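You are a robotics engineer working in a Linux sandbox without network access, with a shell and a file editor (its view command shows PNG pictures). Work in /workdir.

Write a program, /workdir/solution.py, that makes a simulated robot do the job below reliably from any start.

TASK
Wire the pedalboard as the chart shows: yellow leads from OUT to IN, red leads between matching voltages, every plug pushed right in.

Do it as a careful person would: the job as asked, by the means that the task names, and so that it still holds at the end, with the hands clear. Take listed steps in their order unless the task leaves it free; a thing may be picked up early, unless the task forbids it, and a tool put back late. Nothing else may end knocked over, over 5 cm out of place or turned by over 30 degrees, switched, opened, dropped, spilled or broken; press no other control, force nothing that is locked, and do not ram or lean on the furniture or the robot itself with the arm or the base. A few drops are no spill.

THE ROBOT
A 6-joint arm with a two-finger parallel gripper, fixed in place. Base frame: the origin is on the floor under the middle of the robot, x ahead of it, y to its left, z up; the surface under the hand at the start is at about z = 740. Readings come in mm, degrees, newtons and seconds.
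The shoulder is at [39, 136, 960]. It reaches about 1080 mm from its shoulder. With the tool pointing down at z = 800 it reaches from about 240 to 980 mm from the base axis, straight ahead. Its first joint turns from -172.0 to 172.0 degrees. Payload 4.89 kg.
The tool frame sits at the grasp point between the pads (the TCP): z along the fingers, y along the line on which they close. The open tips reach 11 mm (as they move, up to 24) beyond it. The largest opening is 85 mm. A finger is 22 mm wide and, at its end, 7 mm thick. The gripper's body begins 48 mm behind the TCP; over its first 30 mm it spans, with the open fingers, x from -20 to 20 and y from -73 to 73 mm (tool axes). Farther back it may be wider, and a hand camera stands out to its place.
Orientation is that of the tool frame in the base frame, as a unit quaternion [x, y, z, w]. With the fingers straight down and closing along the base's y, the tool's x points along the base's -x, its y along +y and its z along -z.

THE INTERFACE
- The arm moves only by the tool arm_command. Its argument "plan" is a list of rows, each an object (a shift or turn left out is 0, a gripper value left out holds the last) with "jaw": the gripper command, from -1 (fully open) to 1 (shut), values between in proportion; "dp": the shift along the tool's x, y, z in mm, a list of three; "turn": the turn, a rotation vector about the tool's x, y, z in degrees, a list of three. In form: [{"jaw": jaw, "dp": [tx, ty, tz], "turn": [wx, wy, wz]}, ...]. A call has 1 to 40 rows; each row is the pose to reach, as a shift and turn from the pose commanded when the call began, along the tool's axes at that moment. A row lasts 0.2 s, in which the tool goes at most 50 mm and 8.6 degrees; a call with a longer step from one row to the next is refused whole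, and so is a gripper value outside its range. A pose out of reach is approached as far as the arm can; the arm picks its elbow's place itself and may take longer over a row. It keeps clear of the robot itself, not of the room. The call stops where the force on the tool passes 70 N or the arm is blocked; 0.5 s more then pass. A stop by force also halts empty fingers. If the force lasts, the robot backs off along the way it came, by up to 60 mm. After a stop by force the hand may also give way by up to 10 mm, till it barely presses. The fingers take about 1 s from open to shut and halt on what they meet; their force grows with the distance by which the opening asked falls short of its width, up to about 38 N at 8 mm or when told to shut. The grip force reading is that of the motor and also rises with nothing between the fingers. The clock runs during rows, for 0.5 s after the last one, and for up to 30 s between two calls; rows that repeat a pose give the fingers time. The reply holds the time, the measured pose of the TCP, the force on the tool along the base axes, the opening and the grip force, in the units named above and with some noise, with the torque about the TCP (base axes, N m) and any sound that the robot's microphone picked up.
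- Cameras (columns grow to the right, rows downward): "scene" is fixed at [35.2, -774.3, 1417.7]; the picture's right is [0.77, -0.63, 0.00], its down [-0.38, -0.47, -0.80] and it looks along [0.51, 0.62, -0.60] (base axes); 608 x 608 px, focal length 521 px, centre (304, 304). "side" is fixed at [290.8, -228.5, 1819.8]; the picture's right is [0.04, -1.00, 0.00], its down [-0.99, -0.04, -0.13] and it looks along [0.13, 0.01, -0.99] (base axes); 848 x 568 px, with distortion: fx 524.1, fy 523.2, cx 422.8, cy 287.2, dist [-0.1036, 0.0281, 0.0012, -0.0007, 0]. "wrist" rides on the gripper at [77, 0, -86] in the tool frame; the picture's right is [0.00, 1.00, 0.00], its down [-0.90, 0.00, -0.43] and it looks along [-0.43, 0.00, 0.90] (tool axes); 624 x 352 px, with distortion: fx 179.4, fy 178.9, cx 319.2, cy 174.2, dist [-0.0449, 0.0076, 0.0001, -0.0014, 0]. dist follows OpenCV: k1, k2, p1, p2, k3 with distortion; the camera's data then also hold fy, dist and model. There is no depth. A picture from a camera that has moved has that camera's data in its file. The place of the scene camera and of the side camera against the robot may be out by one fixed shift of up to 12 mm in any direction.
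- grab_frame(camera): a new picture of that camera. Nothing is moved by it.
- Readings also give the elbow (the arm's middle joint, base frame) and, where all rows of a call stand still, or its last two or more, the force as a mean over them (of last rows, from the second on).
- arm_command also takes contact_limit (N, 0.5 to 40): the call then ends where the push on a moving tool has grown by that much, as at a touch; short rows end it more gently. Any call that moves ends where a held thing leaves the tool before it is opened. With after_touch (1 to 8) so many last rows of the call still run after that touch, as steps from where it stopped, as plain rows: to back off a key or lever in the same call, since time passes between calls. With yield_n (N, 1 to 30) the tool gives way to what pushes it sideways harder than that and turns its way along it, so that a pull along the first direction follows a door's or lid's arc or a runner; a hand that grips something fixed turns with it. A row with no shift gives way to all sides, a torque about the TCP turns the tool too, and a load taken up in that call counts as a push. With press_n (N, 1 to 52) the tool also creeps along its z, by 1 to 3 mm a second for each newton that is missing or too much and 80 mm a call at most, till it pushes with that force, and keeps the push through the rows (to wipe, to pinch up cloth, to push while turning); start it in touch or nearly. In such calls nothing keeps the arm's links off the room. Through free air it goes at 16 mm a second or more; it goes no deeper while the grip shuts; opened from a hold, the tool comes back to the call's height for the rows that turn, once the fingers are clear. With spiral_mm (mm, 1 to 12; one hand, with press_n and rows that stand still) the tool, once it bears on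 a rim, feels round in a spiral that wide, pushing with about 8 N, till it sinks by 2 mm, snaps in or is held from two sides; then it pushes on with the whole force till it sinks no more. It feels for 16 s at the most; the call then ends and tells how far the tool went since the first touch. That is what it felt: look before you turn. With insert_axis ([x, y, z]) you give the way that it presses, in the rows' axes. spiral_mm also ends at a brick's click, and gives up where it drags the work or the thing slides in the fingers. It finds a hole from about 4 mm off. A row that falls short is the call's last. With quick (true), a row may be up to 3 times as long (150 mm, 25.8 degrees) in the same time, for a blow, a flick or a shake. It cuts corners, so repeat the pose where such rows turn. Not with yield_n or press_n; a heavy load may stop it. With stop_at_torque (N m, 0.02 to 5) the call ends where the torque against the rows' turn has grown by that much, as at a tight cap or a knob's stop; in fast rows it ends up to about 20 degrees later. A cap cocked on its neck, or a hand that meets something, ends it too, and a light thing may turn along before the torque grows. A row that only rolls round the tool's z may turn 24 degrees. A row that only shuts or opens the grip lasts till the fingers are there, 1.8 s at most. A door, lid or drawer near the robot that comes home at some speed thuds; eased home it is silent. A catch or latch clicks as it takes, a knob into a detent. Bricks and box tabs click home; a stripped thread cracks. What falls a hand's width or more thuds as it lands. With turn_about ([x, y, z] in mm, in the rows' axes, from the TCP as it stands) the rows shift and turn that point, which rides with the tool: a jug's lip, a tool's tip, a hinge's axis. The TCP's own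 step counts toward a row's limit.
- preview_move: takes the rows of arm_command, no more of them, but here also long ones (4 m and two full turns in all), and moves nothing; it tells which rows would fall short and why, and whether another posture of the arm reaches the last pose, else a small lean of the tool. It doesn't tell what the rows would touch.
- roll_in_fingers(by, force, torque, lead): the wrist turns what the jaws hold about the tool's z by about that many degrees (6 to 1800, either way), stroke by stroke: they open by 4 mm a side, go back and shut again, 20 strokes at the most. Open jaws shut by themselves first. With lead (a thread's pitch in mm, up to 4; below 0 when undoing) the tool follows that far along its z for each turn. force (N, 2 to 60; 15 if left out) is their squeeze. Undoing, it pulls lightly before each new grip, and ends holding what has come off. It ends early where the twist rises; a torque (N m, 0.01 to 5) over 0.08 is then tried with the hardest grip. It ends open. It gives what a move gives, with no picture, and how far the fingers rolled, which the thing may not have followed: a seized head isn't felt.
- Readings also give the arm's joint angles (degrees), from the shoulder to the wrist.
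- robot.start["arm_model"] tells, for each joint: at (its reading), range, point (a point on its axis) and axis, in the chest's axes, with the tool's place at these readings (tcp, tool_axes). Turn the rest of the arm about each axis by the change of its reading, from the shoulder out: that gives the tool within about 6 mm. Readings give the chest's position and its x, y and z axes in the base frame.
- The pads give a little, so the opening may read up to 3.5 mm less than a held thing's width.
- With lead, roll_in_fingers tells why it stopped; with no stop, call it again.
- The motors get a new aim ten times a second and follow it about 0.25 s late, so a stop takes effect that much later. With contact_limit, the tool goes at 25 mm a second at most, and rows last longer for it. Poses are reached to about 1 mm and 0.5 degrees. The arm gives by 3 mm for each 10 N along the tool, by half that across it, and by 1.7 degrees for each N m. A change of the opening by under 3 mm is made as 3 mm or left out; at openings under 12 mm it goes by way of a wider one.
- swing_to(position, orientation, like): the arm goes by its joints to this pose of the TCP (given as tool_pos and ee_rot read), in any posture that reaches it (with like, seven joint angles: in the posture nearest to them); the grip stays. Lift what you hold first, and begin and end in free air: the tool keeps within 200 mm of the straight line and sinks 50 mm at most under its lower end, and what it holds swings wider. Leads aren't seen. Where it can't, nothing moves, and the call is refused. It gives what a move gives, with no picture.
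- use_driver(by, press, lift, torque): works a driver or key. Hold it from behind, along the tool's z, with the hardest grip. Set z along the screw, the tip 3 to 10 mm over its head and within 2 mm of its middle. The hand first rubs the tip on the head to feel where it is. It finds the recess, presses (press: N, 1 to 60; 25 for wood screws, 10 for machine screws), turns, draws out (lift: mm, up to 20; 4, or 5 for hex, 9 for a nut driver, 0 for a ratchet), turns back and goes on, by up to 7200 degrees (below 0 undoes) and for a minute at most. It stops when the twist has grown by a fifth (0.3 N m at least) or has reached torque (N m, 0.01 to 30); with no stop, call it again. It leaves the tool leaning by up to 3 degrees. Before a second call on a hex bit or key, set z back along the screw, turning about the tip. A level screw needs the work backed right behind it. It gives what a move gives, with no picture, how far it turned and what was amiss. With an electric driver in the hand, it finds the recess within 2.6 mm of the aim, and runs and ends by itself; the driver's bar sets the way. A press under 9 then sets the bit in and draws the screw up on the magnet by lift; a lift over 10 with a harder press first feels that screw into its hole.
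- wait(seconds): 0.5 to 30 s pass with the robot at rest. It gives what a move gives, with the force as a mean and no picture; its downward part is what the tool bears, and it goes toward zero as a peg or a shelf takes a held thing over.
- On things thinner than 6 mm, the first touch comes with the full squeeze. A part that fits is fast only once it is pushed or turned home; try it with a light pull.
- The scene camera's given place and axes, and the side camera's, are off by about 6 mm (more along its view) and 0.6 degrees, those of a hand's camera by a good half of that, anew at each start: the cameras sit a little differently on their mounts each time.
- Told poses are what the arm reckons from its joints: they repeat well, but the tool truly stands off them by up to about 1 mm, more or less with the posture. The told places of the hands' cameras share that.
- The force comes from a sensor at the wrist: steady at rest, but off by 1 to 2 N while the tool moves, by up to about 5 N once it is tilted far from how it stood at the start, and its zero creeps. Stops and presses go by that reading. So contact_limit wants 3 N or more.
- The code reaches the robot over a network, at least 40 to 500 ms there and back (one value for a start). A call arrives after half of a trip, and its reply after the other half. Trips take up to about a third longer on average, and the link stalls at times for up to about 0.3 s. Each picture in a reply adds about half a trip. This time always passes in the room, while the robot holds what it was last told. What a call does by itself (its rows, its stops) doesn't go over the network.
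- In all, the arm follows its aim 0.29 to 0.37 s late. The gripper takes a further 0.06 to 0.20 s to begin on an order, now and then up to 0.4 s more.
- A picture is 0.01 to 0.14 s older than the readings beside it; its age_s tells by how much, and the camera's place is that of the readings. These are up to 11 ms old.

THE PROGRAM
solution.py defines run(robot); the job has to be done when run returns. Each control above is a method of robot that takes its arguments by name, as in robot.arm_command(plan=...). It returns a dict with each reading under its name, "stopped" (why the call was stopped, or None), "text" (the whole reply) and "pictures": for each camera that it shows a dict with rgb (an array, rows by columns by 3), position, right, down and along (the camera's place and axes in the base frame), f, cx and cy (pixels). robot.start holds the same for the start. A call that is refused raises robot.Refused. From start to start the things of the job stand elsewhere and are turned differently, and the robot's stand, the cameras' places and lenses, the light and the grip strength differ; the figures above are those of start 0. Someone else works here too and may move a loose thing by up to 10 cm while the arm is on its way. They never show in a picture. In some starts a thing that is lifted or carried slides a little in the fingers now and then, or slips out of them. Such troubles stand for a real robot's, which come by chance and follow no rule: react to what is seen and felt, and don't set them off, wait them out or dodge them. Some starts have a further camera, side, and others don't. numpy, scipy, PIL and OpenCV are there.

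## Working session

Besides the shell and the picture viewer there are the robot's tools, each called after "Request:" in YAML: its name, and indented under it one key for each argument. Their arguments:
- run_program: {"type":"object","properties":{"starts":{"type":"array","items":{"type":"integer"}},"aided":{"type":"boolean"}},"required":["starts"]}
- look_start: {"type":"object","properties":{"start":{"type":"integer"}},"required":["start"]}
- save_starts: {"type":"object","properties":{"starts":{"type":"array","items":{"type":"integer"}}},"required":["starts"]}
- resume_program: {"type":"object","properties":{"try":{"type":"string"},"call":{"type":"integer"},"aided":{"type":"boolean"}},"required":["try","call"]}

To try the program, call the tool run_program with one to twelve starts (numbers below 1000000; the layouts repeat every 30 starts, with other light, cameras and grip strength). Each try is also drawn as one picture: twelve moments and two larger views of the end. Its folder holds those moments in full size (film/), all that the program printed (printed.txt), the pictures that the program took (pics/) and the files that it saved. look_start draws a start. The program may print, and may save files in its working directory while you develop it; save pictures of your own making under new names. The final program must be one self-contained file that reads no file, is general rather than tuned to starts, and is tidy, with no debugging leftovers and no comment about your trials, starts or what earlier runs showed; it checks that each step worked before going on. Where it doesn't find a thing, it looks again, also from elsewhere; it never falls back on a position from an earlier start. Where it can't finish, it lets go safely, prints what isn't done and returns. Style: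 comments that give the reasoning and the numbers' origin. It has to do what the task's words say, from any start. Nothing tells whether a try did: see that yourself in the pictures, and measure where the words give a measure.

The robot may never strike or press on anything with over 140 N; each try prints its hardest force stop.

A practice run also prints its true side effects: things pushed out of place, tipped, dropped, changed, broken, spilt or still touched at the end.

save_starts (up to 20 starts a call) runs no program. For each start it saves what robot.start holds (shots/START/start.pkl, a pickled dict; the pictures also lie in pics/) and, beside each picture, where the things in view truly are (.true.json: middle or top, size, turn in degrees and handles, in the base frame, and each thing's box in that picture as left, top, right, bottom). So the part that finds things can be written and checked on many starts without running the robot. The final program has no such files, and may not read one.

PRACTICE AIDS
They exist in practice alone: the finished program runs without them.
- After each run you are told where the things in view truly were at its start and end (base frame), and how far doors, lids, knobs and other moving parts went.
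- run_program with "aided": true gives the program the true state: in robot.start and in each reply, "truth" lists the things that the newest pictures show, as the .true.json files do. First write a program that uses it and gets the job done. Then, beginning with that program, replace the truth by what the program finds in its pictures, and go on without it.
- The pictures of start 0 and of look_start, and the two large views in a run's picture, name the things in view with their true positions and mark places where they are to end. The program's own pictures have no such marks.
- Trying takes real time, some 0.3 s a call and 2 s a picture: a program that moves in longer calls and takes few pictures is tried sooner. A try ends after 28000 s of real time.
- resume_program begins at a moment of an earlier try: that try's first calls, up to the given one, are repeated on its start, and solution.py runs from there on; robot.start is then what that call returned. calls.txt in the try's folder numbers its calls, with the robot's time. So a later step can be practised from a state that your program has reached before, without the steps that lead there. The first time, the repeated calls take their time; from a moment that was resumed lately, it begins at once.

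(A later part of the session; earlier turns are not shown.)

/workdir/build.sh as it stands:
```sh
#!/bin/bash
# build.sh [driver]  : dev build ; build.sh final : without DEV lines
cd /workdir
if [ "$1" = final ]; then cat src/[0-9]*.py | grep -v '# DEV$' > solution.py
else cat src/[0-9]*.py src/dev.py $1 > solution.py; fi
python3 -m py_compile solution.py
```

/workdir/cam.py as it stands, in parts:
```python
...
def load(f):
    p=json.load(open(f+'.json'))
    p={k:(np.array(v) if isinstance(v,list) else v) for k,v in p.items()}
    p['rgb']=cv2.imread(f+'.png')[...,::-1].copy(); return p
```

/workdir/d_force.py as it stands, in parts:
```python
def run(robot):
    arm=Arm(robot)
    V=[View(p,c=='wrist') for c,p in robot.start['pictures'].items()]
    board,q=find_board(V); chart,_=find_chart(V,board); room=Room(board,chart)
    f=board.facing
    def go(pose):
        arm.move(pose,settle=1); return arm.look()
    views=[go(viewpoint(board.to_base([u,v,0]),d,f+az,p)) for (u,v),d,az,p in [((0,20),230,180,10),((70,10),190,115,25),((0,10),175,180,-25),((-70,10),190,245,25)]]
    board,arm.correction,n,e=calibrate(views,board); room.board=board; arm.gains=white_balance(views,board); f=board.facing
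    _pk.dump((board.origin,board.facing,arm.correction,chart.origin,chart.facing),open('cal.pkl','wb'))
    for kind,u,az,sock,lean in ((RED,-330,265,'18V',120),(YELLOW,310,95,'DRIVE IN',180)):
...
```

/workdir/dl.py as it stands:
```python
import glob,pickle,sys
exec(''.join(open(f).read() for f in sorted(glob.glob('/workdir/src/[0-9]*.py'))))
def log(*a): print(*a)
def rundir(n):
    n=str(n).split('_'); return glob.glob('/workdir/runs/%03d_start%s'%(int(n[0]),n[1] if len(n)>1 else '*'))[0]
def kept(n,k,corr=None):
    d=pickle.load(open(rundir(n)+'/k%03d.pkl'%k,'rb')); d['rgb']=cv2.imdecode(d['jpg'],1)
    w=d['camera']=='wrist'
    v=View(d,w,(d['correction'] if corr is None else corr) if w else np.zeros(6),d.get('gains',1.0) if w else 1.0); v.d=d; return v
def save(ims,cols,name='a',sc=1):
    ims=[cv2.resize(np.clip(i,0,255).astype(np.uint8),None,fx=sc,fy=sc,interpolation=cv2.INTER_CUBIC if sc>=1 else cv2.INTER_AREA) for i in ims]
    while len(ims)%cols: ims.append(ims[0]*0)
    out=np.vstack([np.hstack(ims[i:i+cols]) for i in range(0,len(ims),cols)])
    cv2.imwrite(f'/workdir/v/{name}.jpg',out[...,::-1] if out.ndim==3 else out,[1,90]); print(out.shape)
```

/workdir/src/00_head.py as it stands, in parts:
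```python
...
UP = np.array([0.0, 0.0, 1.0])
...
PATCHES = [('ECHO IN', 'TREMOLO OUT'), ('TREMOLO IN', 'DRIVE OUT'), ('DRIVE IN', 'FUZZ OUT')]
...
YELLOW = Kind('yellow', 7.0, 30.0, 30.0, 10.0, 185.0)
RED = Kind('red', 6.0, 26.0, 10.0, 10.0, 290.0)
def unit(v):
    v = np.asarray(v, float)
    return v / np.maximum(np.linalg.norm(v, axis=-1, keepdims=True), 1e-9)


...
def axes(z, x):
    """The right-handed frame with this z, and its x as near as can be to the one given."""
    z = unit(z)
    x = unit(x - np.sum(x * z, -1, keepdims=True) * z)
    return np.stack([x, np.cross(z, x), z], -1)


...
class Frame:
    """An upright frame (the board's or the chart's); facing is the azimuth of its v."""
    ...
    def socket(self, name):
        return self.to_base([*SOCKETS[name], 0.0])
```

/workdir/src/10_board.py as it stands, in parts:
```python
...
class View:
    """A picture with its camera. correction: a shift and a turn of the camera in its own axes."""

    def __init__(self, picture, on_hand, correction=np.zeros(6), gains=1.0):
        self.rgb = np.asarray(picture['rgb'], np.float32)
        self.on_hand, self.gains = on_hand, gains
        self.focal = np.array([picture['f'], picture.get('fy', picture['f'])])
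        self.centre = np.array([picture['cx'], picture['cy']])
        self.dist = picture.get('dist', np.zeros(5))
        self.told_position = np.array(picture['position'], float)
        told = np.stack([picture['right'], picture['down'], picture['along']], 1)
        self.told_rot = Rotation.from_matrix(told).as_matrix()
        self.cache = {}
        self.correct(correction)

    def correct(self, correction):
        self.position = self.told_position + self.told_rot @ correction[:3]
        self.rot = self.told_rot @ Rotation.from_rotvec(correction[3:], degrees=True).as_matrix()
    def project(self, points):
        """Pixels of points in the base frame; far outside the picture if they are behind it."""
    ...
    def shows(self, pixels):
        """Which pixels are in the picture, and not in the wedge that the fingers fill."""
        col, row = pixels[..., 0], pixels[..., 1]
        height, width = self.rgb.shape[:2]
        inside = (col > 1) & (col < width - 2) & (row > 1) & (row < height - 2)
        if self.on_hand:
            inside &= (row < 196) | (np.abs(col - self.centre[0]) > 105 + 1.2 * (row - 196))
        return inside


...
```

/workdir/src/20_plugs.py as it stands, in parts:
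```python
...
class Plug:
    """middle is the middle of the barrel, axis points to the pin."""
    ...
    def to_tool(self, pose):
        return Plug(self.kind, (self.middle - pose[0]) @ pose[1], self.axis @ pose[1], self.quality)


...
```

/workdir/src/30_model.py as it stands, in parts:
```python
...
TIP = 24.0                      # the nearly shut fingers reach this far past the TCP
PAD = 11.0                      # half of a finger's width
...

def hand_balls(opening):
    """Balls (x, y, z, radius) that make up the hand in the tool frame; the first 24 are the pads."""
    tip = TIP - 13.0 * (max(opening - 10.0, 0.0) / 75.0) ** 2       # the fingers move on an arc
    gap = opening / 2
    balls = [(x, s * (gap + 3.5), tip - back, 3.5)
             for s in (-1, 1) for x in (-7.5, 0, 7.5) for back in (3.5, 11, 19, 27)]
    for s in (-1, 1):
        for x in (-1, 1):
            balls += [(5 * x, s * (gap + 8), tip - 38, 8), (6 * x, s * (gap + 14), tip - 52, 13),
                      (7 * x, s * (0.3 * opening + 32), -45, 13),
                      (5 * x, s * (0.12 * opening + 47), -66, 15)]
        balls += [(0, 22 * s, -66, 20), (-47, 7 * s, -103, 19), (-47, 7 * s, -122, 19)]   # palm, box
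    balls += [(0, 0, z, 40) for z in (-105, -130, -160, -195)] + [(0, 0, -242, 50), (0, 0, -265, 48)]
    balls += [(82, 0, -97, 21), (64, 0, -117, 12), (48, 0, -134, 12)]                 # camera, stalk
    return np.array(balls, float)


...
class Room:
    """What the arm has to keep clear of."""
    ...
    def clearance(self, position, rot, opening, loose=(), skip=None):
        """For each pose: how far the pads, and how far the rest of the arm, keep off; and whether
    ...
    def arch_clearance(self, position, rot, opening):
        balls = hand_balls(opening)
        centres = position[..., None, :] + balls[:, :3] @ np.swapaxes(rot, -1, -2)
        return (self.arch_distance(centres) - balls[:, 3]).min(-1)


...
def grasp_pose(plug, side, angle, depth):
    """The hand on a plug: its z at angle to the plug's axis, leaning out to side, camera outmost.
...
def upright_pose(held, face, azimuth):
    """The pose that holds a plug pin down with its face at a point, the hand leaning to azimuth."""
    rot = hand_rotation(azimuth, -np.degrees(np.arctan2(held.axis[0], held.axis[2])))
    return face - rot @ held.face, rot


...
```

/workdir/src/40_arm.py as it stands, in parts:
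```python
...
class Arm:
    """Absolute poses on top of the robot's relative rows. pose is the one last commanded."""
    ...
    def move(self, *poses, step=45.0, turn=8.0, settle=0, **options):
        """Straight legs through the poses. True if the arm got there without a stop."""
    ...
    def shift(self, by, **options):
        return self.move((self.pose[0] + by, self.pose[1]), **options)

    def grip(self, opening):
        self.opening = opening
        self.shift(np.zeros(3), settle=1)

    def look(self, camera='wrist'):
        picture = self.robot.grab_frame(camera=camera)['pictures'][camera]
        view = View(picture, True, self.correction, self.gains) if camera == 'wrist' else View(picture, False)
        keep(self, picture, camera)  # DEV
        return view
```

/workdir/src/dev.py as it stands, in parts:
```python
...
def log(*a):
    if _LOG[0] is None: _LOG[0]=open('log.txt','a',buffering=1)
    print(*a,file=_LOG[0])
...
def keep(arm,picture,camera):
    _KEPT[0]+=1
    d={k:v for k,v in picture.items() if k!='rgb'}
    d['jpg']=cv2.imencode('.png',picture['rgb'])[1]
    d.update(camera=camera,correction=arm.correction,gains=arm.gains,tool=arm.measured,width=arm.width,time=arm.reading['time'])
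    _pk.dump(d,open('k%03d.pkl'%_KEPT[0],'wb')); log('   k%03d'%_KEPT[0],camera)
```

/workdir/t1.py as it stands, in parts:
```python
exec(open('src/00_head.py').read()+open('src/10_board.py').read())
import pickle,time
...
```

View /workdir/v/a.jpg

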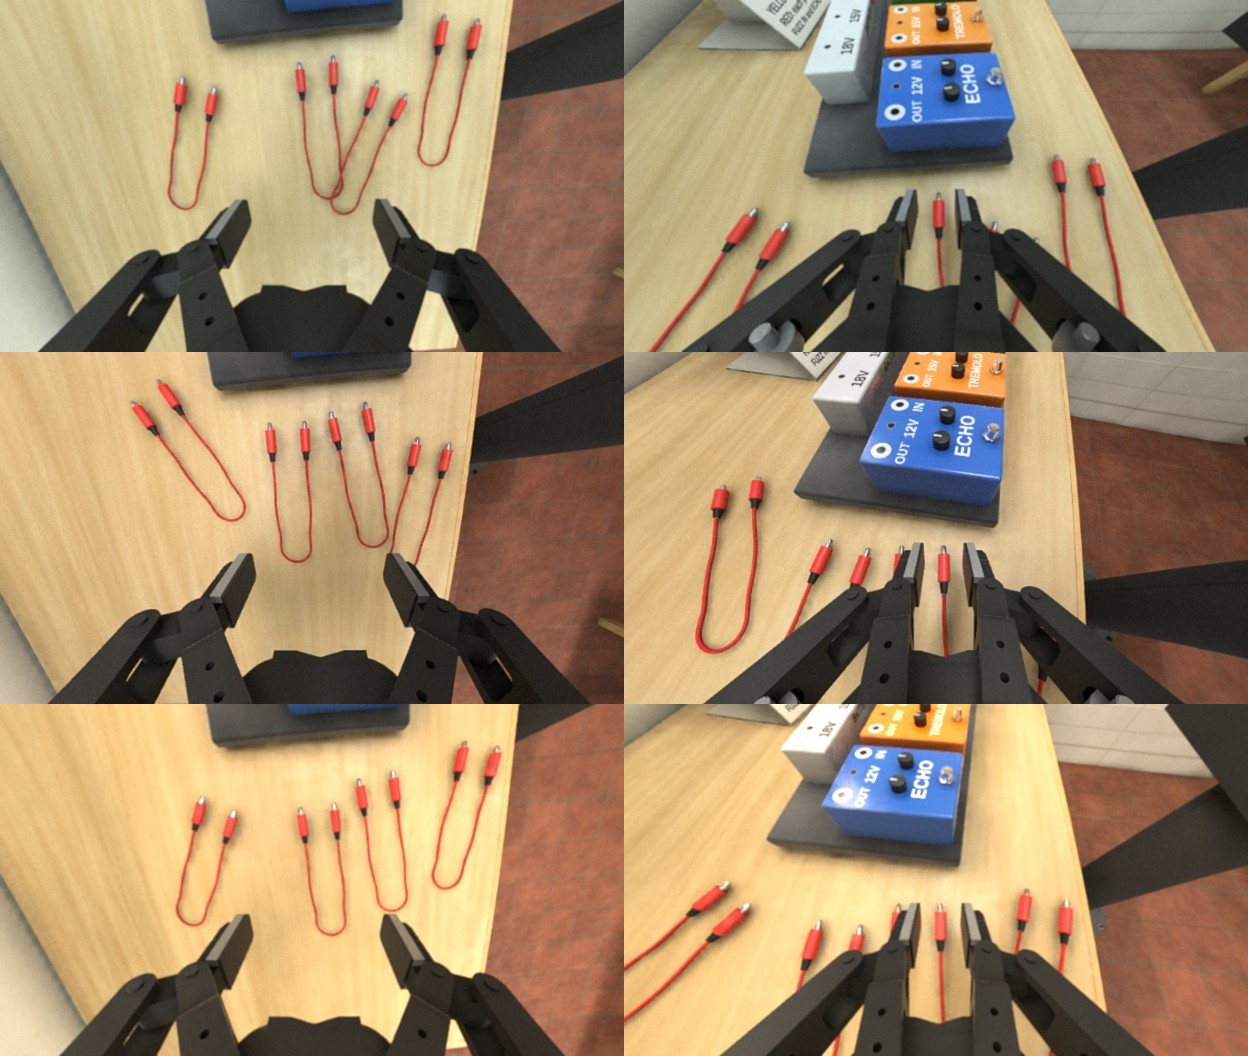

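```bash
cd /workdir && python3 - <<'E'
import re
s=open('src/10_board.py').read()
s=s.replace('''    """A picture with its camera. correction: a shift and a turn of the camera in its own axes."""

    def __init__(self, picture, on_hand, correction=np.zeros(6), gains=1.0):
        self.rgb = np.asarray(picture['rgb'], np.float32)
        self.on_hand, self.gains = on_hand, gains
''','''    """A picture with its camera. correction: a shift and a turn of the camera in its own axes.

    hand is the tool's pose and the fingers' opening, if the camera rides on it.
    """

    def __init__(self, picture, hand=None, correction=np.zeros(6), gains=1.0):
        self.rgb = np.asarray(picture['rgb'], np.float32)
        self.hand, self.gains = hand, gains
''')
s=s.replace('''        """Which pixels are in the picture, and not in the wedge that the fingers fill."""
        col, row = pixels[..., 0], pixels[..., 1]
        height, width = self.rgb.shape[:2]
        inside = (col > 1) & (col < width - 2) & (row > 1) & (row < height - 2)
        if self.on_hand:
            inside &= (row < 196) | (np.abs(col - self.centre[0]) > 105 + 1.2 * (row - 196))
        return inside
''','''        """Which pixels are in the picture, and not behind the fingers or the palm."""
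        col, row = pixels[..., 0], pixels[..., 1]
        height, width = self.rgb.shape[:2]
        inside = (col > 1) & (col < width - 2) & (row > 1) & (row < height - 2)
        if self.hand is not None:
            (position, rot), opening = self.hand
            corners = [(PAD, side * opening / 2, tip_reach(opening)) for side in (-1, 1)]
            left, right = self.project(position + corners @ rot.T)
            top, aside = min(left[1], right[1]) - 4, np.abs(col - (left[0] + right[0]) / 2)
            gap = (right[0] - left[0]) / 2
            # Each finger widens outward from its tip; the palm begins 85 rows further down.
            inside &= ((row < top) | (aside > gap + 25 + 1.6 * (row - top))
                       | (aside < gap) & (row < top + 85))
        return inside
''')
open('src/10_board.py','w').write(s)
s=open('src/30_model.py').read()
s=s.replace('''def hand_balls(opening):
    """Balls (x, y, z, radius) that make up the hand in the tool frame; the first 24 are the pads."""
    tip = TIP - 13.0 * (max(opening - 10.0, 0.0) / 75.0) ** 2       # the fingers move on an arc
    gap = opening / 2
''','''def tip_reach(opening):
    """The fingers move on an arc: wide open they reach 11 mm past the TCP."""
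    return TIP - 13.0 * (max(opening - 10.0, 0.0) / 75.0) ** 2


def hand_balls(opening):
    """Balls (x, y, z, radius) that make up the hand in the tool frame; the first 24 are the pads."""
    tip, gap = tip_reach(opening), opening / 2
''')
open('src/30_model.py','w').write(s)
s=open('src/40_arm.py').read()
s=s.replace('''        view = View(picture, True, self.correction, self.gains) if camera == 'wrist' else View(picture, False)
        keep(self, picture, camera)  # DEV
        return view
''','''        keep(self, picture, camera)  # DEV
        return self.view(picture, camera)

    def view(self, picture, camera):
        if camera != 'wrist':
            return View(picture)
        return View(picture, (self.measured, self.width), self.correction, self.gains)
''')
open('src/40_arm.py','w').write(s)
s=open('dl.py').read()
s=s.replace("View(d,w,(","View(d,(d['tool'],d['width']) if w else None,(")
open('dl.py','w').write(s)
s=open('d_force.py').read()
s=s.replace("V=[View(p,c=='wrist') for c,p in robot.start['pictures'].items()]","V=[arm.view(p,c) for c,p in robot.start['pictures'].items()]")
open('d_force.py','w').write(s)
E
python3 - <<'E'
exec(open('/workdir/dl.py').read())
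ims=[]
for r in ('8_2','8_13'):
    for k in (5,6):
        v=kept(r,k); px=np.stack(np.meshgrid(np.arange(624),np.arange(352)),-1).astype(float)
        m=v.shows(px); im=v.rgb.copy(); im[~m]=im[~m]*0.6+np.array([0,60,100])
        B=hand_balls(v.d['width']); pos,rot=v.d['tool']
        for b in B:
            c=pos+rot@b[:3]; d=(c-v.position)@v.rot[:,2]
            if d>15:
                p=v.project(c); cv2.circle(im,tuple(int(x) for x in p),int(b[3]*179/d),(0,255,0),1)
        ims.append(im)
save(ims,2,'a',1)
E
./build.sh d_force.py
```

```text
(704, 1248, 3)
```

View /workdir/v/a.jpg

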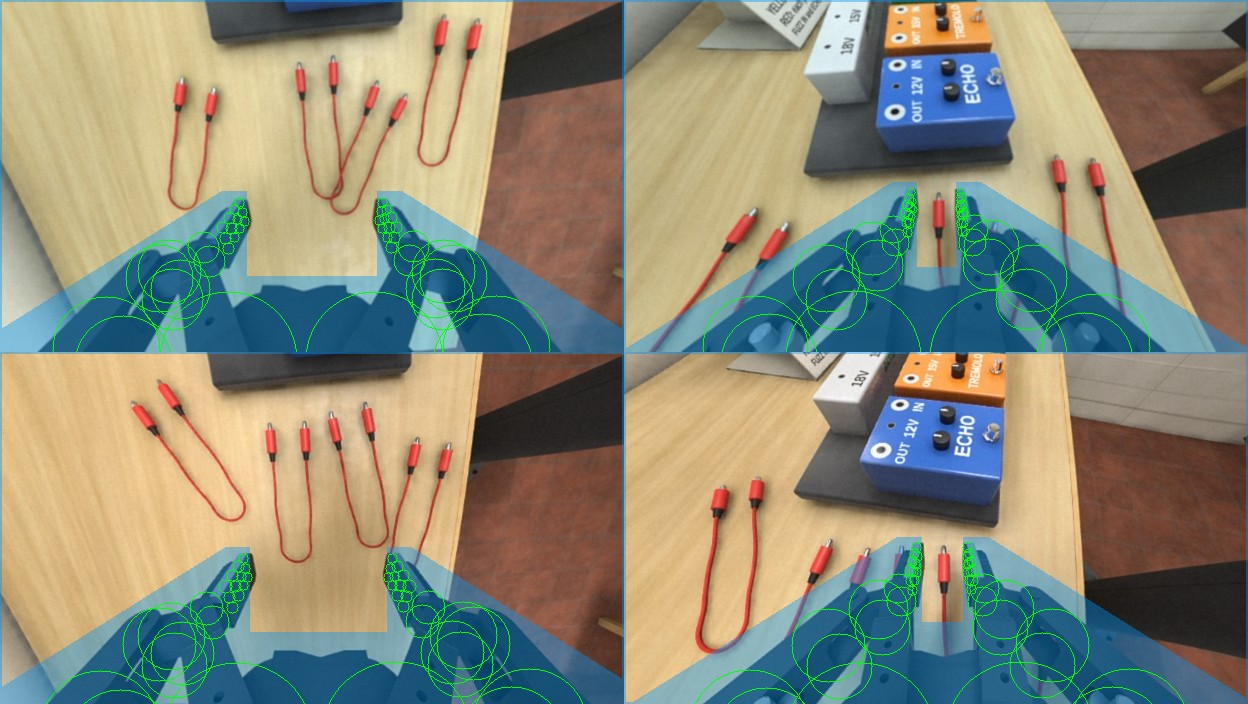

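Request:
run_program:
  starts: [2,13,25]

```text
start 2: the program ran to its end; ended at 98 s after 66 calls; force stops 0; side effects: none; picture: runs/009_start2/film.png
truly, at the start (base frame, mm): yellow patch lead middle [574.0, -564.0, 744.0]; yellow patch plug middle [578.0, -481.0, 747.0], turned 2.0 degrees; yellow patch plug middle [618.0, -494.0, 747.0], turned 145.0 degrees; yellow patch lead middle [693.0, -537.0, 744.0]; yellow patch plug middle [663.0, -459.0, 747.0], turned 27.0 degrees; yellow patch plug middle [705.0, -454.0, 747.0], turned 170.0 degrees; yellow patch lead middle [811.0, -560.0, 744.0]; yellow patch plug middle [761.0, -494.0, 747.0], turned 42.0 degrees; yellow patch plug middle [800.0, -478.0, 747.0], turned -175.0 degrees; red power lead middle [562.0, 164.0, 742.0]; red power plug middle [529.0, 73.0, 746.0], turned 5.0 degrees; red power plug middle [571.0, 68.0, 746.0], turned 159.0 degrees; red power lead middle [676.0, 233.0, 744.0]; red power plug middle [622.0, 154.0, 746.0], turned 152.0 degrees; red power plug middle [656.0, 138.0, 746.0], turned 158.0 degrees; red power lead middle [721.0, 205.0, 742.0]
truly, at the end (base frame, mm): yellow patch lead middle [757.0, -258.0, 891.0]; yellow patch plug middle [761.0, -266.0, 812.0], turned 7.0 degrees; yellow patch plug middle [748.0, -239.0, 811.0], turned -2.0 degrees; yellow patch lead middle [693.0, -537.0, 744.0]; yellow patch plug middle [663.0, -459.0, 747.0], turned 27.0 degrees; yellow patch plug middle [705.0, -454.0, 747.0], turned 170.0 degrees; yellow patch lead middle [811.0, -560.0, 744.0]; yellow patch plug middle [761.0, -494.0, 747.0], turned 42.0 degrees; yellow patch plug middle [800.0, -478.0, 747.0], turned -175.0 degrees; red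 power lead middle [562.0, 164.0, 742.0]; red power plug middle [571.0, 68.0, 746.0], turned 159.0 degrees; red power lead middle [678.0, 232.0, 743.0]; red power plug middle [657.0, 138.0, 746.0], turned 104.0 degrees; red power lead middle [865.0, -98.0, 791.0]; red power plug middle [877.0, 5.0, 746.0], turned 9.0 degrees; red power plug middle [819.0, -63.0, 823.0], turned 126.0 degrees
.

start 13: the program ran to its end; ended at 109 s after 63 calls; force stops 0; side effects: none; picture: runs/009_start13/film.png
truly, at the start (base frame, mm): yellow patch lead middle [585.0, -593.0, 745.0]; yellow patch plug middle [531.0, -530.0, 747.0], turned 28.0 degrees; yellow patch plug middle [566.0, -513.0, 747.0], turned 2.0 degrees; yellow patch lead middle [633.0, -584.0, 747.0]; yellow patch plug middle [636.0, -502.0, 747.0], turned -17.0 degrees; yellow patch plug middle [676.0, -512.0, 747.0], turned -26.0 degrees; yellow patch lead middle [735.0, -584.0, 744.0]; yellow patch plug middle [721.0, -502.0, 747.0], turned 15.0 degrees; yellow patch plug middle [763.0, -505.0, 747.0], turned 158.0 degrees; red power lead middle [503.0, 212.0, 742.0]; red power plug middle [467.0, 122.0, 746.0], turned 3.0 degrees; red power plug middle [509.0, 115.0, 746.0], turned 157.0 degrees; red power lead middle [566.0, 171.0, 742.0]; red power plug middle [567.0, 74.0, 746.0], turned 25.0 degrees; red power plug middle [608.0, 84.0, 746.0], turned 179.0 degrees; red power lead middle [665.0, 188.0, 742.0]
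truly, at the end (base frame, mm): yellow patch lead middle [614.0, -606.0, 748.0]; yellow patch plug middle [562.0, -550.0, 750.0], turned 35.0 degrees; yellow patch plug middle [593.0, -532.0, 747.0], turned 12.0 degrees; yellow patch lead middle [664.0, -259.0, 904.0]; yellow patch plug middle [653.0, -271.0, 812.0], turned 11.0 degrees; yellow patch plug middle [661.0, -227.0, 841.0], turned -6.0 degrees; yellow patch lead middle [735.0, -584.0, 744.0]; yellow patch plug middle [721.0, -502.0, 747.0], turned 15.0 degrees; yellow patch plug middle [763.0, -505.0, 747.0], turned 158.0 degrees; red power lead middle [503.0, 212.0, 742.0]; red power plug middle [467.0, 122.0, 746.0], turned 3.0 degrees; red power plug middle [509.0, 115.0, 746.0], turned 157.0 degrees; red power lead middle [766.0, -136.0, 803.0]; red power plug middle [739.0, -47.0, 768.0], turned 33.0 degrees; red power plug middle [720.0, -94.0, 819.0], turned 122.0 degrees; red power lead middle [665.0, 188.0, 742.0]
.

start 25: the program ran to its end; ended at 86 s after 60 calls; force stops 0; side effects: none; picture: runs/009_start25/film.png
truly, at the start (base frame, mm): yellow patch lead middle [576.0, -375.0, 744.0]; yellow patch plug middle [520.0, -314.0, 747.0], turned 48.0 degrees; yellow patch plug middle [557.0, -295.0, 747.0], turned -169.0 degrees; yellow patch lead middle [641.0, -381.0, 744.0]; yellow patch plug middle [638.0, -298.0, 747.0], turned 8.0 degrees; yellow patch plug middle [679.0, -307.0, 747.0], turned 151.0 degrees; yellow patch lead middle [802.0, -382.0, 744.0]; yellow patch plug middle [756.0, -313.0, 747.0], turned 39.0 degrees; yellow patch plug middle [796.0, -300.0, 747.0], turned -178.0 degrees; red power lead middle [500.0, 353.0, 742.0]; red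 power plug middle [461.0, 265.0, 746.0], turned 1.0 degrees; red power plug middle [502.0, 256.0, 746.0], turned 155.0 degrees; red power lead middle [593.0, 379.0, 742.0]; red power plug middle [584.0, 283.0, 746.0], turned 19.0 degrees; red power plug middle [625.0, 288.0, 746.0], turned 173.0 degrees; red power lead middle [679.0, 407.0, 742.0]
truly, at the end (base frame, mm): yellow patch lead middle [680.0, -74.0, 905.0]; yellow patch plug middle [677.0, -84.0, 812.0], turned 1.0 degrees; yellow patch plug middle [685.0, -43.0, 841.0], turned -5.0 degrees; yellow patch lead middle [641.0, -381.0, 744.0]; yellow patch plug middle [638.0, -298.0, 747.0], turned 8.0 degrees; yellow patch plug middle [679.0, -307.0, 747.0], turned 151.0 degrees; yellow patch lead middle [802.0, -382.0, 744.0]; yellow patch plug middle [756.0, -313.0, 747.0], turned 39.0 degrees; yellow patch plug middle [796.0, -300.0, 747.0], turned -178.0 degrees; red power lead middle [500.0, 353.0, 742.0]; red power plug middle [461.0, 265.0, 746.0], turned 1.0 degrees; red power plug middle [502.0, 256.0, 746.0], turned 155.0 degrees; red power lead middle [785.0, 60.0, 819.0]; red power plug middle [758.0, 88.0, 820.0], turned 117.0 degrees; red power plug middle [772.0, 149.0, 781.0], turned 110.0 degrees; red power lead middle [679.0, 407.0, 742.0]
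.
```

```bash
cd /workdir && for s in 2 13 25; do echo == $s; grep DEP runs/009_start$s/log.txt; done; grep -h heard runs/009_start*/log.txt | cut -c1-220
```

```text
== 2
DEP red 2 tip [-0.6 -0.2 -0.4] F [-0.6 -0.1  3.1] ax [-0.1 -0.4] False 12.0
DEP red 4 tip [-0.5 -0.4 -1. ] F [-0.7 -0.6  6. ] ax [ 0.1 -0.6] False 12.0
DEP red 6 tip [-0.2 -0.2 -2.1] F [-3.8  0.5  9. ] ax [-0.  -0.6] False 12.0
DEP red 8 tip [-0.5 -0.3 -3. ] F [-1.7 -1.2 10.2] ax [ 0.4 -0.4] False 12.0
DEP red 10 tip [-0.4 -0.3 -3.3] F [-4.6 -0.2 13.4] ax [ 0.3 -0.5] False 12.0
DEP red 12 tip [-0.2 -0.3 -3.8] F [-4.5 -0.9 15.7] ax [ 0.4 -0.6] False 12.0
DEP red 14 tip [ 0.1 -0.9 -4.3] F [-5.9 -0.7 18.5] ax [ 0.5 -0.8] False 12.0
DEP red 16 tip [ 0.2 -1.2 -5. ] F [-4.2 -1.3 20.4] ax [ 0.8 -0.9] False 12.0
DEP red 18 tip [ 0.5 -1.4 -6.7] F [-3.3 -1.  22.2] ax [ 0.9 -0.8] False 12.0
DEP red 20 tip [ 0.5 -1.4 -8.8] F [-3.7 -1.3 21.5] ax [ 0.8 -0.9] False 12.0
DEP red 22 tip [  0.5  -1.8 -10.7] F [-3.5 -1.5 21.3] ax [ 0.8 -0.9] False 12.0
DEP back [ 2.2 -2.6 -0. ]
DEP yellow 3 tip [ 0.5 -0.2 -3.9] F [ 0.  -0.5  0.6] ax [-0.1  0. ] False 14.4
DEP yellow 8 tip [ 0.4 -0.2 -8.3] F [-0.1 -0.4  1.4] ax [-0.  0.] False 14.4
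DEP yellow 16 tip [ -0.1  -0.3 -14.8] F [-1.8  0.9  4.9] ax [0.1 0.1] False 14.4
DEP yellow 20 tip [ -0.1   0.1 -17.4] F [-0.6 -0.3  7.7] ax [0.3 0.2] False 14.4
DEP yellow 23 tip [ -0.2   0.2 -18.4] F [-3.1  0.6 11. ] ax [0.3 0.1] False 14.4
DEP yellow 25 tip [ -0.3   0.  -19.1] F [-4.7  0.2 13.6] ax [ 0.5 -0. ] False 14.4
DEP yellow 27 tip [ -0.2   0.1 -22.1] F [-3.2  1.2 11.5] ax [0.5 0.1] False 14.4
DEP yellow 29 tip [ -0.2  -0.5 -23.6] F [-3.5 -0.4 12.4] ax [ 0.5 -0.1] False 14.4
DEP yellow 31 tip [ -0.2  -0.1 -26.2] F [-4.1 -0.5 12.5] ax [ 0.5 -0.1] False 14.4
DEP yellow 33 tip [  0.   -0.3 -27.6] F [-4.7 -0.2 12.9] ax [ 0.5 -0.1] False 14.4
DEP yellow 35 tip [ -0.1  -0.4 -29.6] F [-4.5 -0.8 11.9] ax [ 0.5 -0.1] True 14.4
DEP back [-3.8 -1.5  3.4]
== 13
DEP red 2 tip [ 0.3  0.6 -1. ] F [0.  0.6 2.8] ax [ 0.1 -0.3] False 12.1
DEP red 4 tip [ 0.4  0.4 -1.7] F [-0.4  0.2  5.1] ax [ 0.1 -0.3] False 12.1
DEP red 6 tip [ 0.3  0.5 -2.4] F [-1.   0.2  7. ] ax [ 0.2 -0.5] False 12.1
DEP red 8 tip [ 0.4  0.6 -2.9] F [-0.1  1.8  9.1] ax [ 0.4 -0.4] False 12.1
DEP red 10 tip [ 0.3  0.3 -3.9] F [-4.3  1.8 12.4] ax [ 0.3 -0.6] False 12.1
DEP red 12 tip [ 0.1  0.4 -4.6] F [-3.9  3.1 15.2] ax [ 0.4 -0.5] False 12.1
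DEP red 14 tip [ 0.5  0.3 -5.1] F [-5.  2. 18.] ax [ 0.4 -0.8] False 12.1
DEP red 16 tip [ 0.6  0.  -5.6] F [-3.5  3.  20.3] ax [ 0.7 -0.8] False 12.1
DEP red 18 tip [ 0.7  0.1 -9.7] F [-2.7  0.1 16.6] ax [ 0.6 -0.9] True 12.1
DEP back [-0.8  2.3  2.2]
DEP yellow 3 tip [ 0.3 -0.4 -3. ] F [-0.2 -0.5  0.4] ax [ 0.1 -0. ] False 14.3
DEP yellow 8 tip [ 0.1 -0.5 -8. ] F [-0.3 -0.5  0.5] ax [0.1 0. ] False 13.9
DEP yellow 16 tip [  0.6  -0.2 -14.2] F [-0.7  0.3  3.6] ax [ 0.3 -0. ] False 13.9
DEP yellow 20 tip [  0.4  -0.3 -16.3] F [-1.6  0.5  6.7] ax [ 0.3 -0. ] False 13.9
DEP yellow 23 tip [  0.4  -0.  -18. ] F [-1.3  0.5 10.4] ax [ 0.6 -0. ] False 13.9
DEP yellow 25 tip [  0.9  -0.1 -20.2] F [-1.3  1.1 10.5] ax [ 0.7 -0. ] False 13.9
DEP yellow 27 tip [  0.8   0.1 -21.8] F [-1.3  0.9 10.4] ax [ 0.7 -0. ] False 13.9
DEP yellow 29 tip [  0.8  -0.1 -24.1] F [-1.3  0.9  9.9] ax [ 0.7 -0. ] False 13.9
DEP yellow 31 tip [  0.6  -0.  -26. ] F [-1.2  0.6 10.2] ax [ 0.7 -0. ] False 13.9
DEP yellow 33 tip [  0.7   0.2 -27.5] F [-1.2  0.8 10.2] ax [ 0.7 -0. ] True 13.9
DEP back [-0.8  0.4  4.6]
== 25
DEP red 2 tip [ 0.2 -0.  -1.5] F [1.  0.5 1.5] ax [0.1 0.2] False 12.1
DEP red 4 tip [ 0.4  0.2 -2.5] F [0.4 0.  3.1] ax [0.1 0. ] False 12.1
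DEP red 6 tip [ 0.5  0.5 -3.7] F [ 0.2 -0.3  5. ] ax [0.2 0. ] False 12.1
DEP red 8 tip [ 0.4  0.3 -4.8] F [1.1 1.1 7. ] ax [0.5 0. ] False 12.1
DEP red 10 tip [ 0.4  0.2 -6.6] F [-0.5  0.   7.6] ax [ 0.3 -0.1] False 12.1
DEP red 12 tip [ 0.4  0.2 -8.5] F [1.3 0.9 7.6] ax [0.5 0. ] True 12.1
DEP back [ 0.2 -0.3  4.1]
DEP yellow 3 tip [ 0.4 -0.3 -2.1] F [0.5 0.2 0.6] ax [-0.1 -0.2] False 14.3
DEP yellow 8 tip [ 0.1 -0.3 -7.8] F [-0.1 -0.1  0.2] ax [-0.1 -0.2] False 14.3
DEP yellow 16 tip [  0.2  -0.3 -14.9] F [-0.2  0.5  3.4] ax [-0.1 -0.2] False 14.3
DEP yellow 20 tip [  0.2  -0.3 -17.4] F [-0.4  0.6  6.1] ax [ 0.2 -0.2] False 14.3
DEP yellow 23 tip [  0.4  -0.1 -18.5] F [-1.   0.6  9.4] ax [ 0.5 -0.2] False 14.3
DEP yellow 25 tip [  0.2  -0.3 -19.1] F [-1.1  0.6 11.6] ax [ 0.5 -0.2] False 14.3
DEP yellow 27 tip [  0.4  -0.1 -22.5] F [-0.1  0.4  9.6] ax [ 0.5 -0.2] False 14.3
DEP yellow 29 tip [  0.5  -0.3 -24.5] F [-0.2  0.3  9.6] ax [ 0.5 -0.2] False 14.3
DEP yellow 31 tip [  0.4  -0.1 -26.5] F [-0.4  0.3  9.6] ax [ 0.5 -0.2] False 14.3
DEP yellow 33 tip [  0.5  -0.2 -28.1] F [-0.7  0.2  9.4] ax [ 0.5 -0.2] True 14.3
DEP back [ 0.2 -0.1  5. ]
   t54 (2.5/0.0) 3r  p [709.9, -77.4, 833.4] F [-3.3, -0.2, 14.5] w 12.1 ['heard: snap']
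   t101 (2.6/0.0) 3r  p [634.8, -271.5, 837.7] F [-2.0, 1.0, 11.3] w 13.9 ['heard: snap']
   t91 (2.3/0.0) 3r  p [729.9, -239.6, 836.3] F [-5.0, -0.4, 12.2] w 14.4 ['heard: snap']
   t41 (2.2/0.0) 3r  p [747.9, 104.3, 835.6] F [0.3, 1.4, 8.4] w 12.1 ['heard: snap']
   t79 (2.1/0.0) 3r  p [659.1, -83.6, 837.9] F [-1.4, -0.3, 9.0] w 14.3 ['heard: snap']
```

```bash
cd /workdir && python3 - <<'E'
exec(open('dl.py').read())
ims=[]
for r in ('9_2','9_13','9_25'):
    for k in (7,8,9,10,14,15,16,17):
        ims.append(kept(r,k).rgb[130:290,240:390])
save(ims,8,'a',1.3)
E
```

```text
(624, 1560, 3)
```

View /workdir/v/a.jpg

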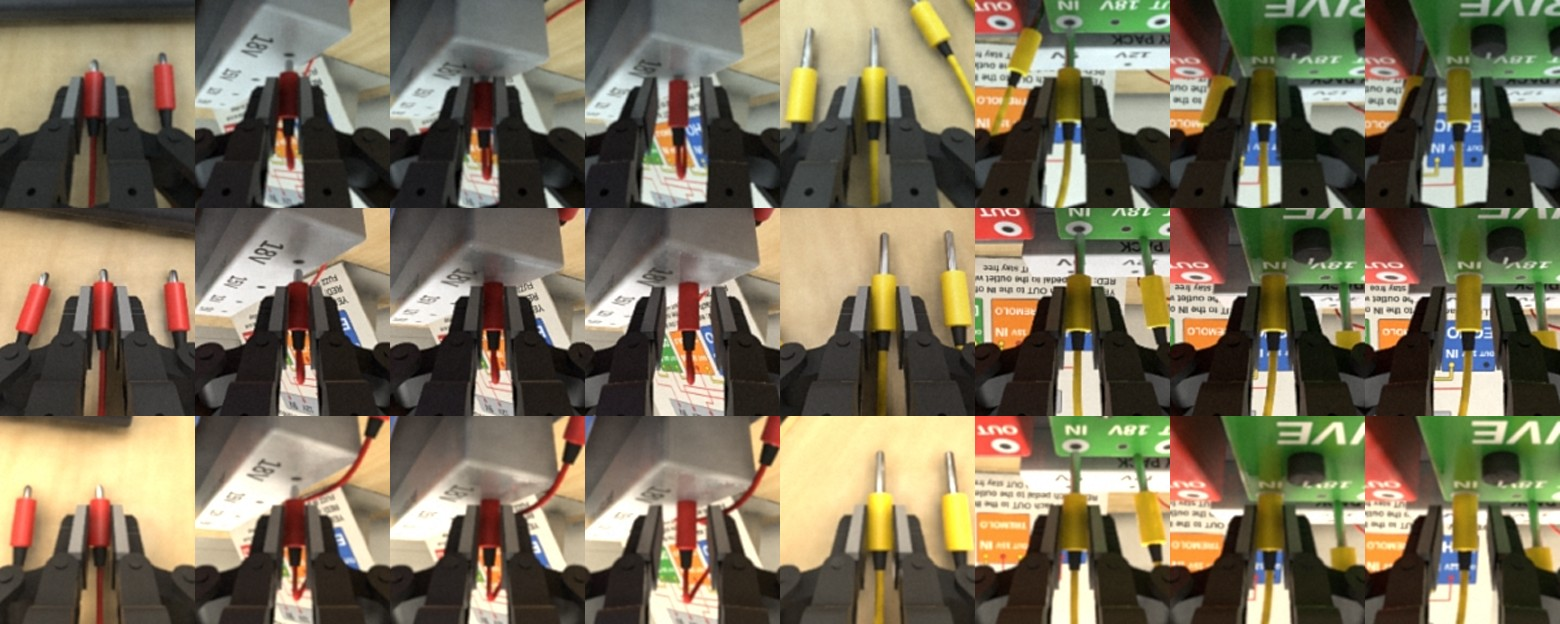

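```bash
cd /workdir
sed -n 18,45p runs/009_start2/calls.txt | cut -c1-110; python3 -c "
import json,glob
d=json.load(open(glob.glob('shots/2/pics/*scene.true.json')[0]))
d=d if isinstance(d,list) else d.get('things',d)
print([ (t.get('name'),t.get('size')) for t in d][-10:])
import pickle
b=pickle.load(open('boards.pkl','rb')); print(type(b), b[0] if not isinstance(b,dict) else b[0])
"; grep -n "gripper_force" -r runs/009_start2/calls.txt | head -3
```

```text
18 33.2 s arm_command
19 33.4 s grab_frame
20 34.9 s arm_command
21 36.4 s arm_command
22 37.8 s arm_command
23 39.3 s arm_command
24 40.7 s arm_command
25 42.2 s arm_command
26 43.6 s arm_command
27 45.1 s arm_command
28 46.5 s arm_command
29 48.0 s arm_command
30 49.5 s arm_command
31 49.6 s grab_frame
32 51.1 s arm_command
33 52.6 s arm_command
34 52.8 s grab_frame
35 54.1 s arm_command
36 54.2 s grab_frame
37 55.6 s arm_command
38 56.9 s arm_command
39 60.2 s arm_command
40 60.4 s grab_frame
41 63.2 s arm_command
42 63.4 s grab_frame
43 65.0 s arm_command
44 66.6 s arm_command
45 66.8 s grab_frame
[('yellow patch lead', None), ('yellow patch plug', [14.0, 14.0, 70.0]), ('yellow patch plug', [14.0, 14.0, 70.0]), ('red power lead', None), ('red power plug', [12.0, 12.0, 46.0]), ('red power plug', [12.0, 12.0, 46.0]), ('red power lead', None), ('red power plug', [12.0, 12.0, 46.0]), ('red power plug', [12.0, 12.0, 46.0]), ('red power lead', None)]
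<class 'dict'> (array([ 524.        , -157.33333333,  805.        ]), -1.1111111111111112, array([ 786., -340.,  740.]), 2.2222222222222223)
```

```bash
cd /workdir && python3 - <<'E'
import pickle
c=pickle.load(open('runs/009_start2/cal.pkl','rb'))
open('d_seat.py','w').write(f'''
def run(robot):
    arm=Arm(robot); arm.opening=24
    board=Frame({c[0].tolist()},{c[1]}); arm.correction=np.array({c[2].tolist()})
    S=board.socket('18V'); rot=arm.pose[1]
    def corner(h): return (S+UP*h-rot@np.array([PAD,0,TIP])-1.0*unit(rot[:,0]*[1,1,0]),rot)
    arm.move(corner(RED.barrel+8),settle=1); arm.look()
    arm.grip(0); arm.look(); log('DEP width',arm.width,arm.reading['gripper_force'])
    F0=arm.force
    for h in range(4,-30,-3):
        arm.move(corner(RED.barrel+h),settle=2)
        p,r=arm.measured; c=p+r@np.array([PAD,0,TIP])-S
        log('DEP',h,(c-UP*RED.barrel).round(1),(arm.force-F0).round(1),'snap' in arm.reading['text'],arm.width)
        if (arm.force-F0)[2]>38: break
    arm.look()
    arm.move(corner(RED.barrel+2),settle=1); arm.grip(24); arm.look(); arm.shift(-arm.pose[1][:,2]*30+UP*20); arm.look()
    print('.')
''')
E
./build.sh d_seat.py
```

```text
(no output)
```

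Request:
resume_program:
  try: "009_start2"
  call: 33

```text
start 2: the program ran to its end; ended at 76 s after 19 calls; force stops 0; side effects: none; picture: runs/010_start2/film.png
truly, at the start (base frame, mm): yellow patch lead middle [574.0, -564.0, 744.0]; yellow patch plug middle [578.0, -481.0, 747.0], turned 2.0 degrees; yellow patch plug middle [618.0, -494.0, 747.0], turned 145.0 degrees; yellow patch lead middle [693.0, -537.0, 744.0]; yellow patch plug middle [663.0, -459.0, 747.0], turned 27.0 degrees; yellow patch plug middle [705.0, -454.0, 747.0], turned 170.0 degrees; yellow patch lead middle [811.0, -560.0, 744.0]; yellow patch plug middle [761.0, -494.0, 747.0], turned 42.0 degrees; yellow patch plug middle [800.0, -478.0, 747.0], turned -175.0 degrees; red power lead middle [562.0, 164.0, 742.0]; red power plug middle [529.0, 73.0, 746.0], turned 5.0 degrees; red power plug middle [571.0, 68.0, 746.0], turned 159.0 degrees; red power lead middle [676.0, 233.0, 744.0]; red power plug middle [622.0, 154.0, 746.0], turned 152.0 degrees; red power plug middle [656.0, 138.0, 746.0], turned 158.0 degrees; red power lead middle [721.0, 205.0, 742.0]
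truly, at the end (base frame, mm): yellow patch lead middle [574.0, -564.0, 744.0]; yellow patch plug middle [578.0, -481.0, 747.0], turned 2.0 degrees; yellow patch plug middle [618.0, -494.0, 747.0], turned 145.0 degrees; yellow patch lead middle [693.0, -537.0, 744.0]; yellow patch plug middle [663.0, -459.0, 747.0], turned 27.0 degrees; yellow patch plug middle [705.0, -454.0, 747.0], turned 170.0 degrees; yellow patch lead middle [811.0, -560.0, 744.0]; yellow patch plug middle [761.0, -494.0, 747.0], turned 42.0 degrees; yellow patch plug middle [800.0, -478.0, 747.0], turned -175.0 degrees; red power lead middle [562.0, 164.0, 742.0]; red power plug middle [529.0, 73.0, 746.0], turned 5.0 degrees; red power plug middle [571.0, 68.0, 746.0], turned 159.0 degrees; red power lead middle [678.0, 232.0, 743.0]; red power plug middle [622.0, 154.0, 746.0], turned 144.0 degrees; red power plug middle [657.0, 138.0, 746.0], turned 104.0 degrees; red power lead middle [866.0, -98.0, 789.0]
.
```

```bash
cd /workdir && grep -E "DEP|heard" runs/010_start2/log.txt | cut -c1-150; python3 - <<'E'
exec(open('dl.py').read())
save([kept('10_2',k).rgb[150:290,245:385] for k in range(1,6)],5,'a',2)
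E
```

```text
DEP width 7.2 29.8
DEP 4 [ 1.  -0.3  7.3] [-1.2  0.3  6.8] False 7.2
DEP 1 [ 1.  -0.2  7.3] [-1.7  0.2 12.1] False 7.2
DEP -2 [ 1.3 -0.3  7.3] [-1.6  0.  17.5] False 7.2
DEP -5 [ 1.8 -0.5  7.1] [-1.6  0.3 22.1] False 7.2
   t63 (4.9/0.0) 3r  p [815.4, -56.5, 860.4] F [-3.2, 0.5, 20.0] w 7.2 ['heard: snap']
DEP -8 [ 1.6 -0.6  3.5] [-2.1  0.3 20.1] True 7.2
DEP -11 [ 1.5 -0.6  3.5] [-3.4  0.3 24.6] False 7.2
DEP -14 [ 1.5 -0.6  3.5] [-4.5  0.1 30.1] False 7.2
DEP -17 [ 1.4 -0.6  1.4] [-4.4 -0.1 33.9] False 7.7
DEP -20 [ 1.3 -0.5  1.2] [-5.2 -0.9 38.9] False 7.7
(280, 1400, 3)
```

View /workdir/v/a.jpg

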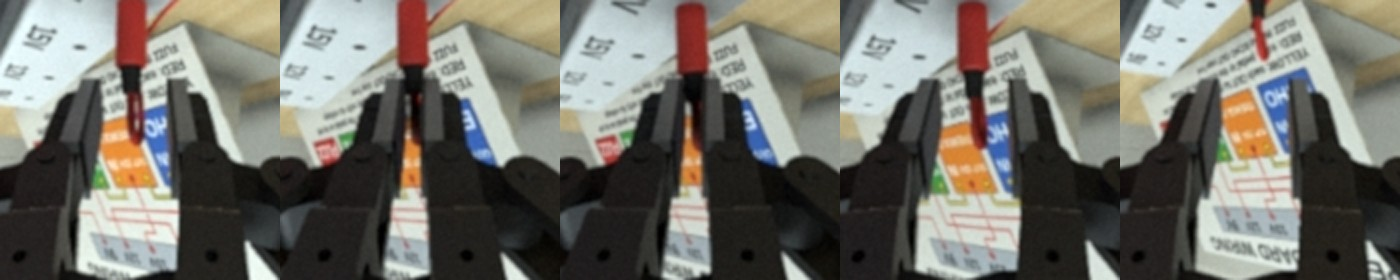

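```bash
cd /workdir
cat > t4.py <<'E'
exec(open('dl.py').read())
B=pickle.load(open('boards.pkl','rb'))
seq=[(s,YELLOW) for p in PATCHES for s in p]+[(s,RED) for s in ('18V','DRIVE DC','15V','TREMOLO DC','ECHO DC','12V','FUZZ DC','9V')]
leans=np.arange(0,360,15)
for ang in (36,42):
  print('angle',ang); print(' '*12,' '.join('%3d'%l for l in leans))
  res={}
  for s in range(30):
    o,f,co,cf=B[s]; o=o.copy(); o[2]=805.5; room=Room(Frame(o,f),Frame(co,cf))
    for name,kind in seq:
        p=Plug(kind,np.array([600.,0,750]),np.array([1.,0,0])); held=p.to_tool(grasp_pose(p,UP,ang,kind.radius-.7))
        out=[]
        for l in leans:
            ps=[upright_pose(held,room.board.socket(name)+UP*h,f+l) for h in (0,20,45)]
            P=np.array([q[0] for q in ps]); R=np.array([q[1] for q in ps]); op=2*kind.radius+7
            a,b,ok=room.clearance(P,R,op); c=room.arch_clearance(P,R,op)
            out.append(min(a.min()+3,b.min(),c.min()+8,30) if ok.all() else -99)
        res.setdefault(name,[]).append(out); room.seated[name]=kind
  for name,_ in seq:
    r=np.array(res[name]); print('%-12s'%name,' '.join('%3d'%x for x in (r>4).sum(0)),' worst best %.1f'%r.max(1).min())
E
python3 t4.py
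```

```text
angle 36
               0  15  30  45  60  75  90 105 120 135 150 165 180 195 210 225 240 255 270 285 300 315 330 345
ECHO IN       15  26  30  30  30  30  30  30  30  30  30  30  30  30  30  30  30  30  30  30  30  29  19   6  worst best 9.8
TREMOLO OUT   18  29  30   0   0   0  30   0   0   0  30  30  30  30  30  30  30  30  30  30  30  29  14   2  worst best 9.6
TREMOLO IN    22  30   0   0   0   0   0   0   0   0   0  30  30  30  30  30  30  30  30  30  30  24  10   9  worst best 9.8
DRIVE OUT     23  30  30   0   0   0   0   0   0   0  30  30  30  30  30  30  30  30  30  30  29  20   7  13  worst best 9.6
DRIVE IN      26  30   0   0   0   0   0   0   0   0   0  30  30  30  30  30  30  30  30  30  29  14   2  15  worst best 9.7
FUZZ OUT      26  28  30   0   0   0   0   0   0   0  30  30  30  30  30  30  30  30  30  30  27  11   3  17  worst best 9.6
18V           11  21  25  28  29  30  30   0   0   0   0   0   0   0   0   0   0  30  30  30  30  25  12   3  worst best 7.5
DRIVE DC      26  30   0   0   0   0   0   0   0   0   0  30  30  30   0   0   0   0   0   0   0   0   0  14  worst best 7.5
15V           13  21  26  28  30  30  30   0   0   0   0   0   0   0   0   0   0   0  30  30  27  22  10   1  worst best 7.5
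TREMOLO DC    20  30   0   0   0   0   0   0   0   0   0  30  30  30   0   0   0   0   0   0   0   0   0   4  worst best 7.5
ECHO DC       10  24  30  30  30  30  30  30  30  30  30  30  30  30   0   0   0   0   0   0   0   0   0   8  worst best 7.5
12V           11  21  26  28  30  30  30   0   0   0   0   0   0   0   0   0   0   0  30  30  25  16   6   7  worst best 7.5
FUZZ DC       25  27   0   0   0   0   0   0   0   0   0  30  30  30  30  30  30  30  30  30  23   8   6  18  worst best 7.5
9V            12  17  23  28  30  30  30  30   0   0   0   0   0   0   0   0   0   0  30  25  22  11   2   6  worst best 7.5
angle 42
               0  15  30  45  60  75  90 105 120 135 150 165 180 195 210 225 240 255 270 285 300 315 330 345
ECHO IN       12  23  29  30  30  30  30  30  30  30  30  29  29  29  30  30  30  30  30  30  30  29  15   4  worst best 9.8
TREMOLO OUT   15  27  29   0   0   0  30   0   0   0  30  30  29  30  30  30  30  30  30  30  30  29  10   2  worst best 9.7
TREMOLO IN    18  28  30   0   0   0   0   0   0   0  30  30  30  30  30  30  30  30  30  30  30  22   7   3  worst best 9.8
DRIVE OUT     21  28  30   0   0   0   0   0   0   0  30  30  30  30  30  30  30  30  30  30  29  15   4  10  worst best 9.7
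DRIVE IN      23  27  30   0   0   0   0   0   0   0  30  30  30  30  30  30  30  30  30  30  27  11   2  14  worst best 9.7
FUZZ OUT      24  27  30   0   0   0   0   0   0   0  30  30  30  30  30  30  30  30  30  29  23   8   1  12  worst best 9.7
18V           10  16  18  26  29  30  30   0   0   0   0   0   0   0   0   0   0  30  30  30  27  21   8   0  worst best 7.6
DRIVE DC      23  27   0   0   0   0   0   0   0   0   0  30  30  30   0   0   0   0   0   0   0   0   0  12  worst best 7.6
15V           10  16  22  27   0  30  30   0   0   0   0   0   0   0   0   0   0   0  30  30  25  19   6   1  worst best 7.6
TREMOLO DC    17  27   0   0   0   0   0   0   0   0   0  30  30  30   0   0   0   0   0   0   0   0   0   1  worst best 7.6
ECHO DC        8  21  28  30  30  30  30  30  30  30  30  29  28  29   0   0   0   0   0   0   0   0   0   6  worst best 7.6
12V            7  15  21  27   0  30   0   0   0   0   0   0   0   0   0   0   0   0  30  27  22  14   4   5  worst best 7.6
FUZZ DC       22  26   0   0   0   0   0   0   0   0   0  30  30  30  30  30  30  30  30  27  18   7   3  14  worst best 7.6
9V             8  11  19  27   0  30   0  30   0   0   0   0   0   0   0   0   0   0  30  24  19   7   1   5  worst best 7.6
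```

```bash
cd /workdir && python3 - <<'E'
exec(open('dl.py').read())
ims=[]
for r in ('9_2','9_13','9_25'):
    for k in (12,15,18):
        ims.append(kept(r,k).rgb[0:300,110:520])
save(ims,3,'a',1.2)
E
```

```text
(1080, 1476, 3)
```

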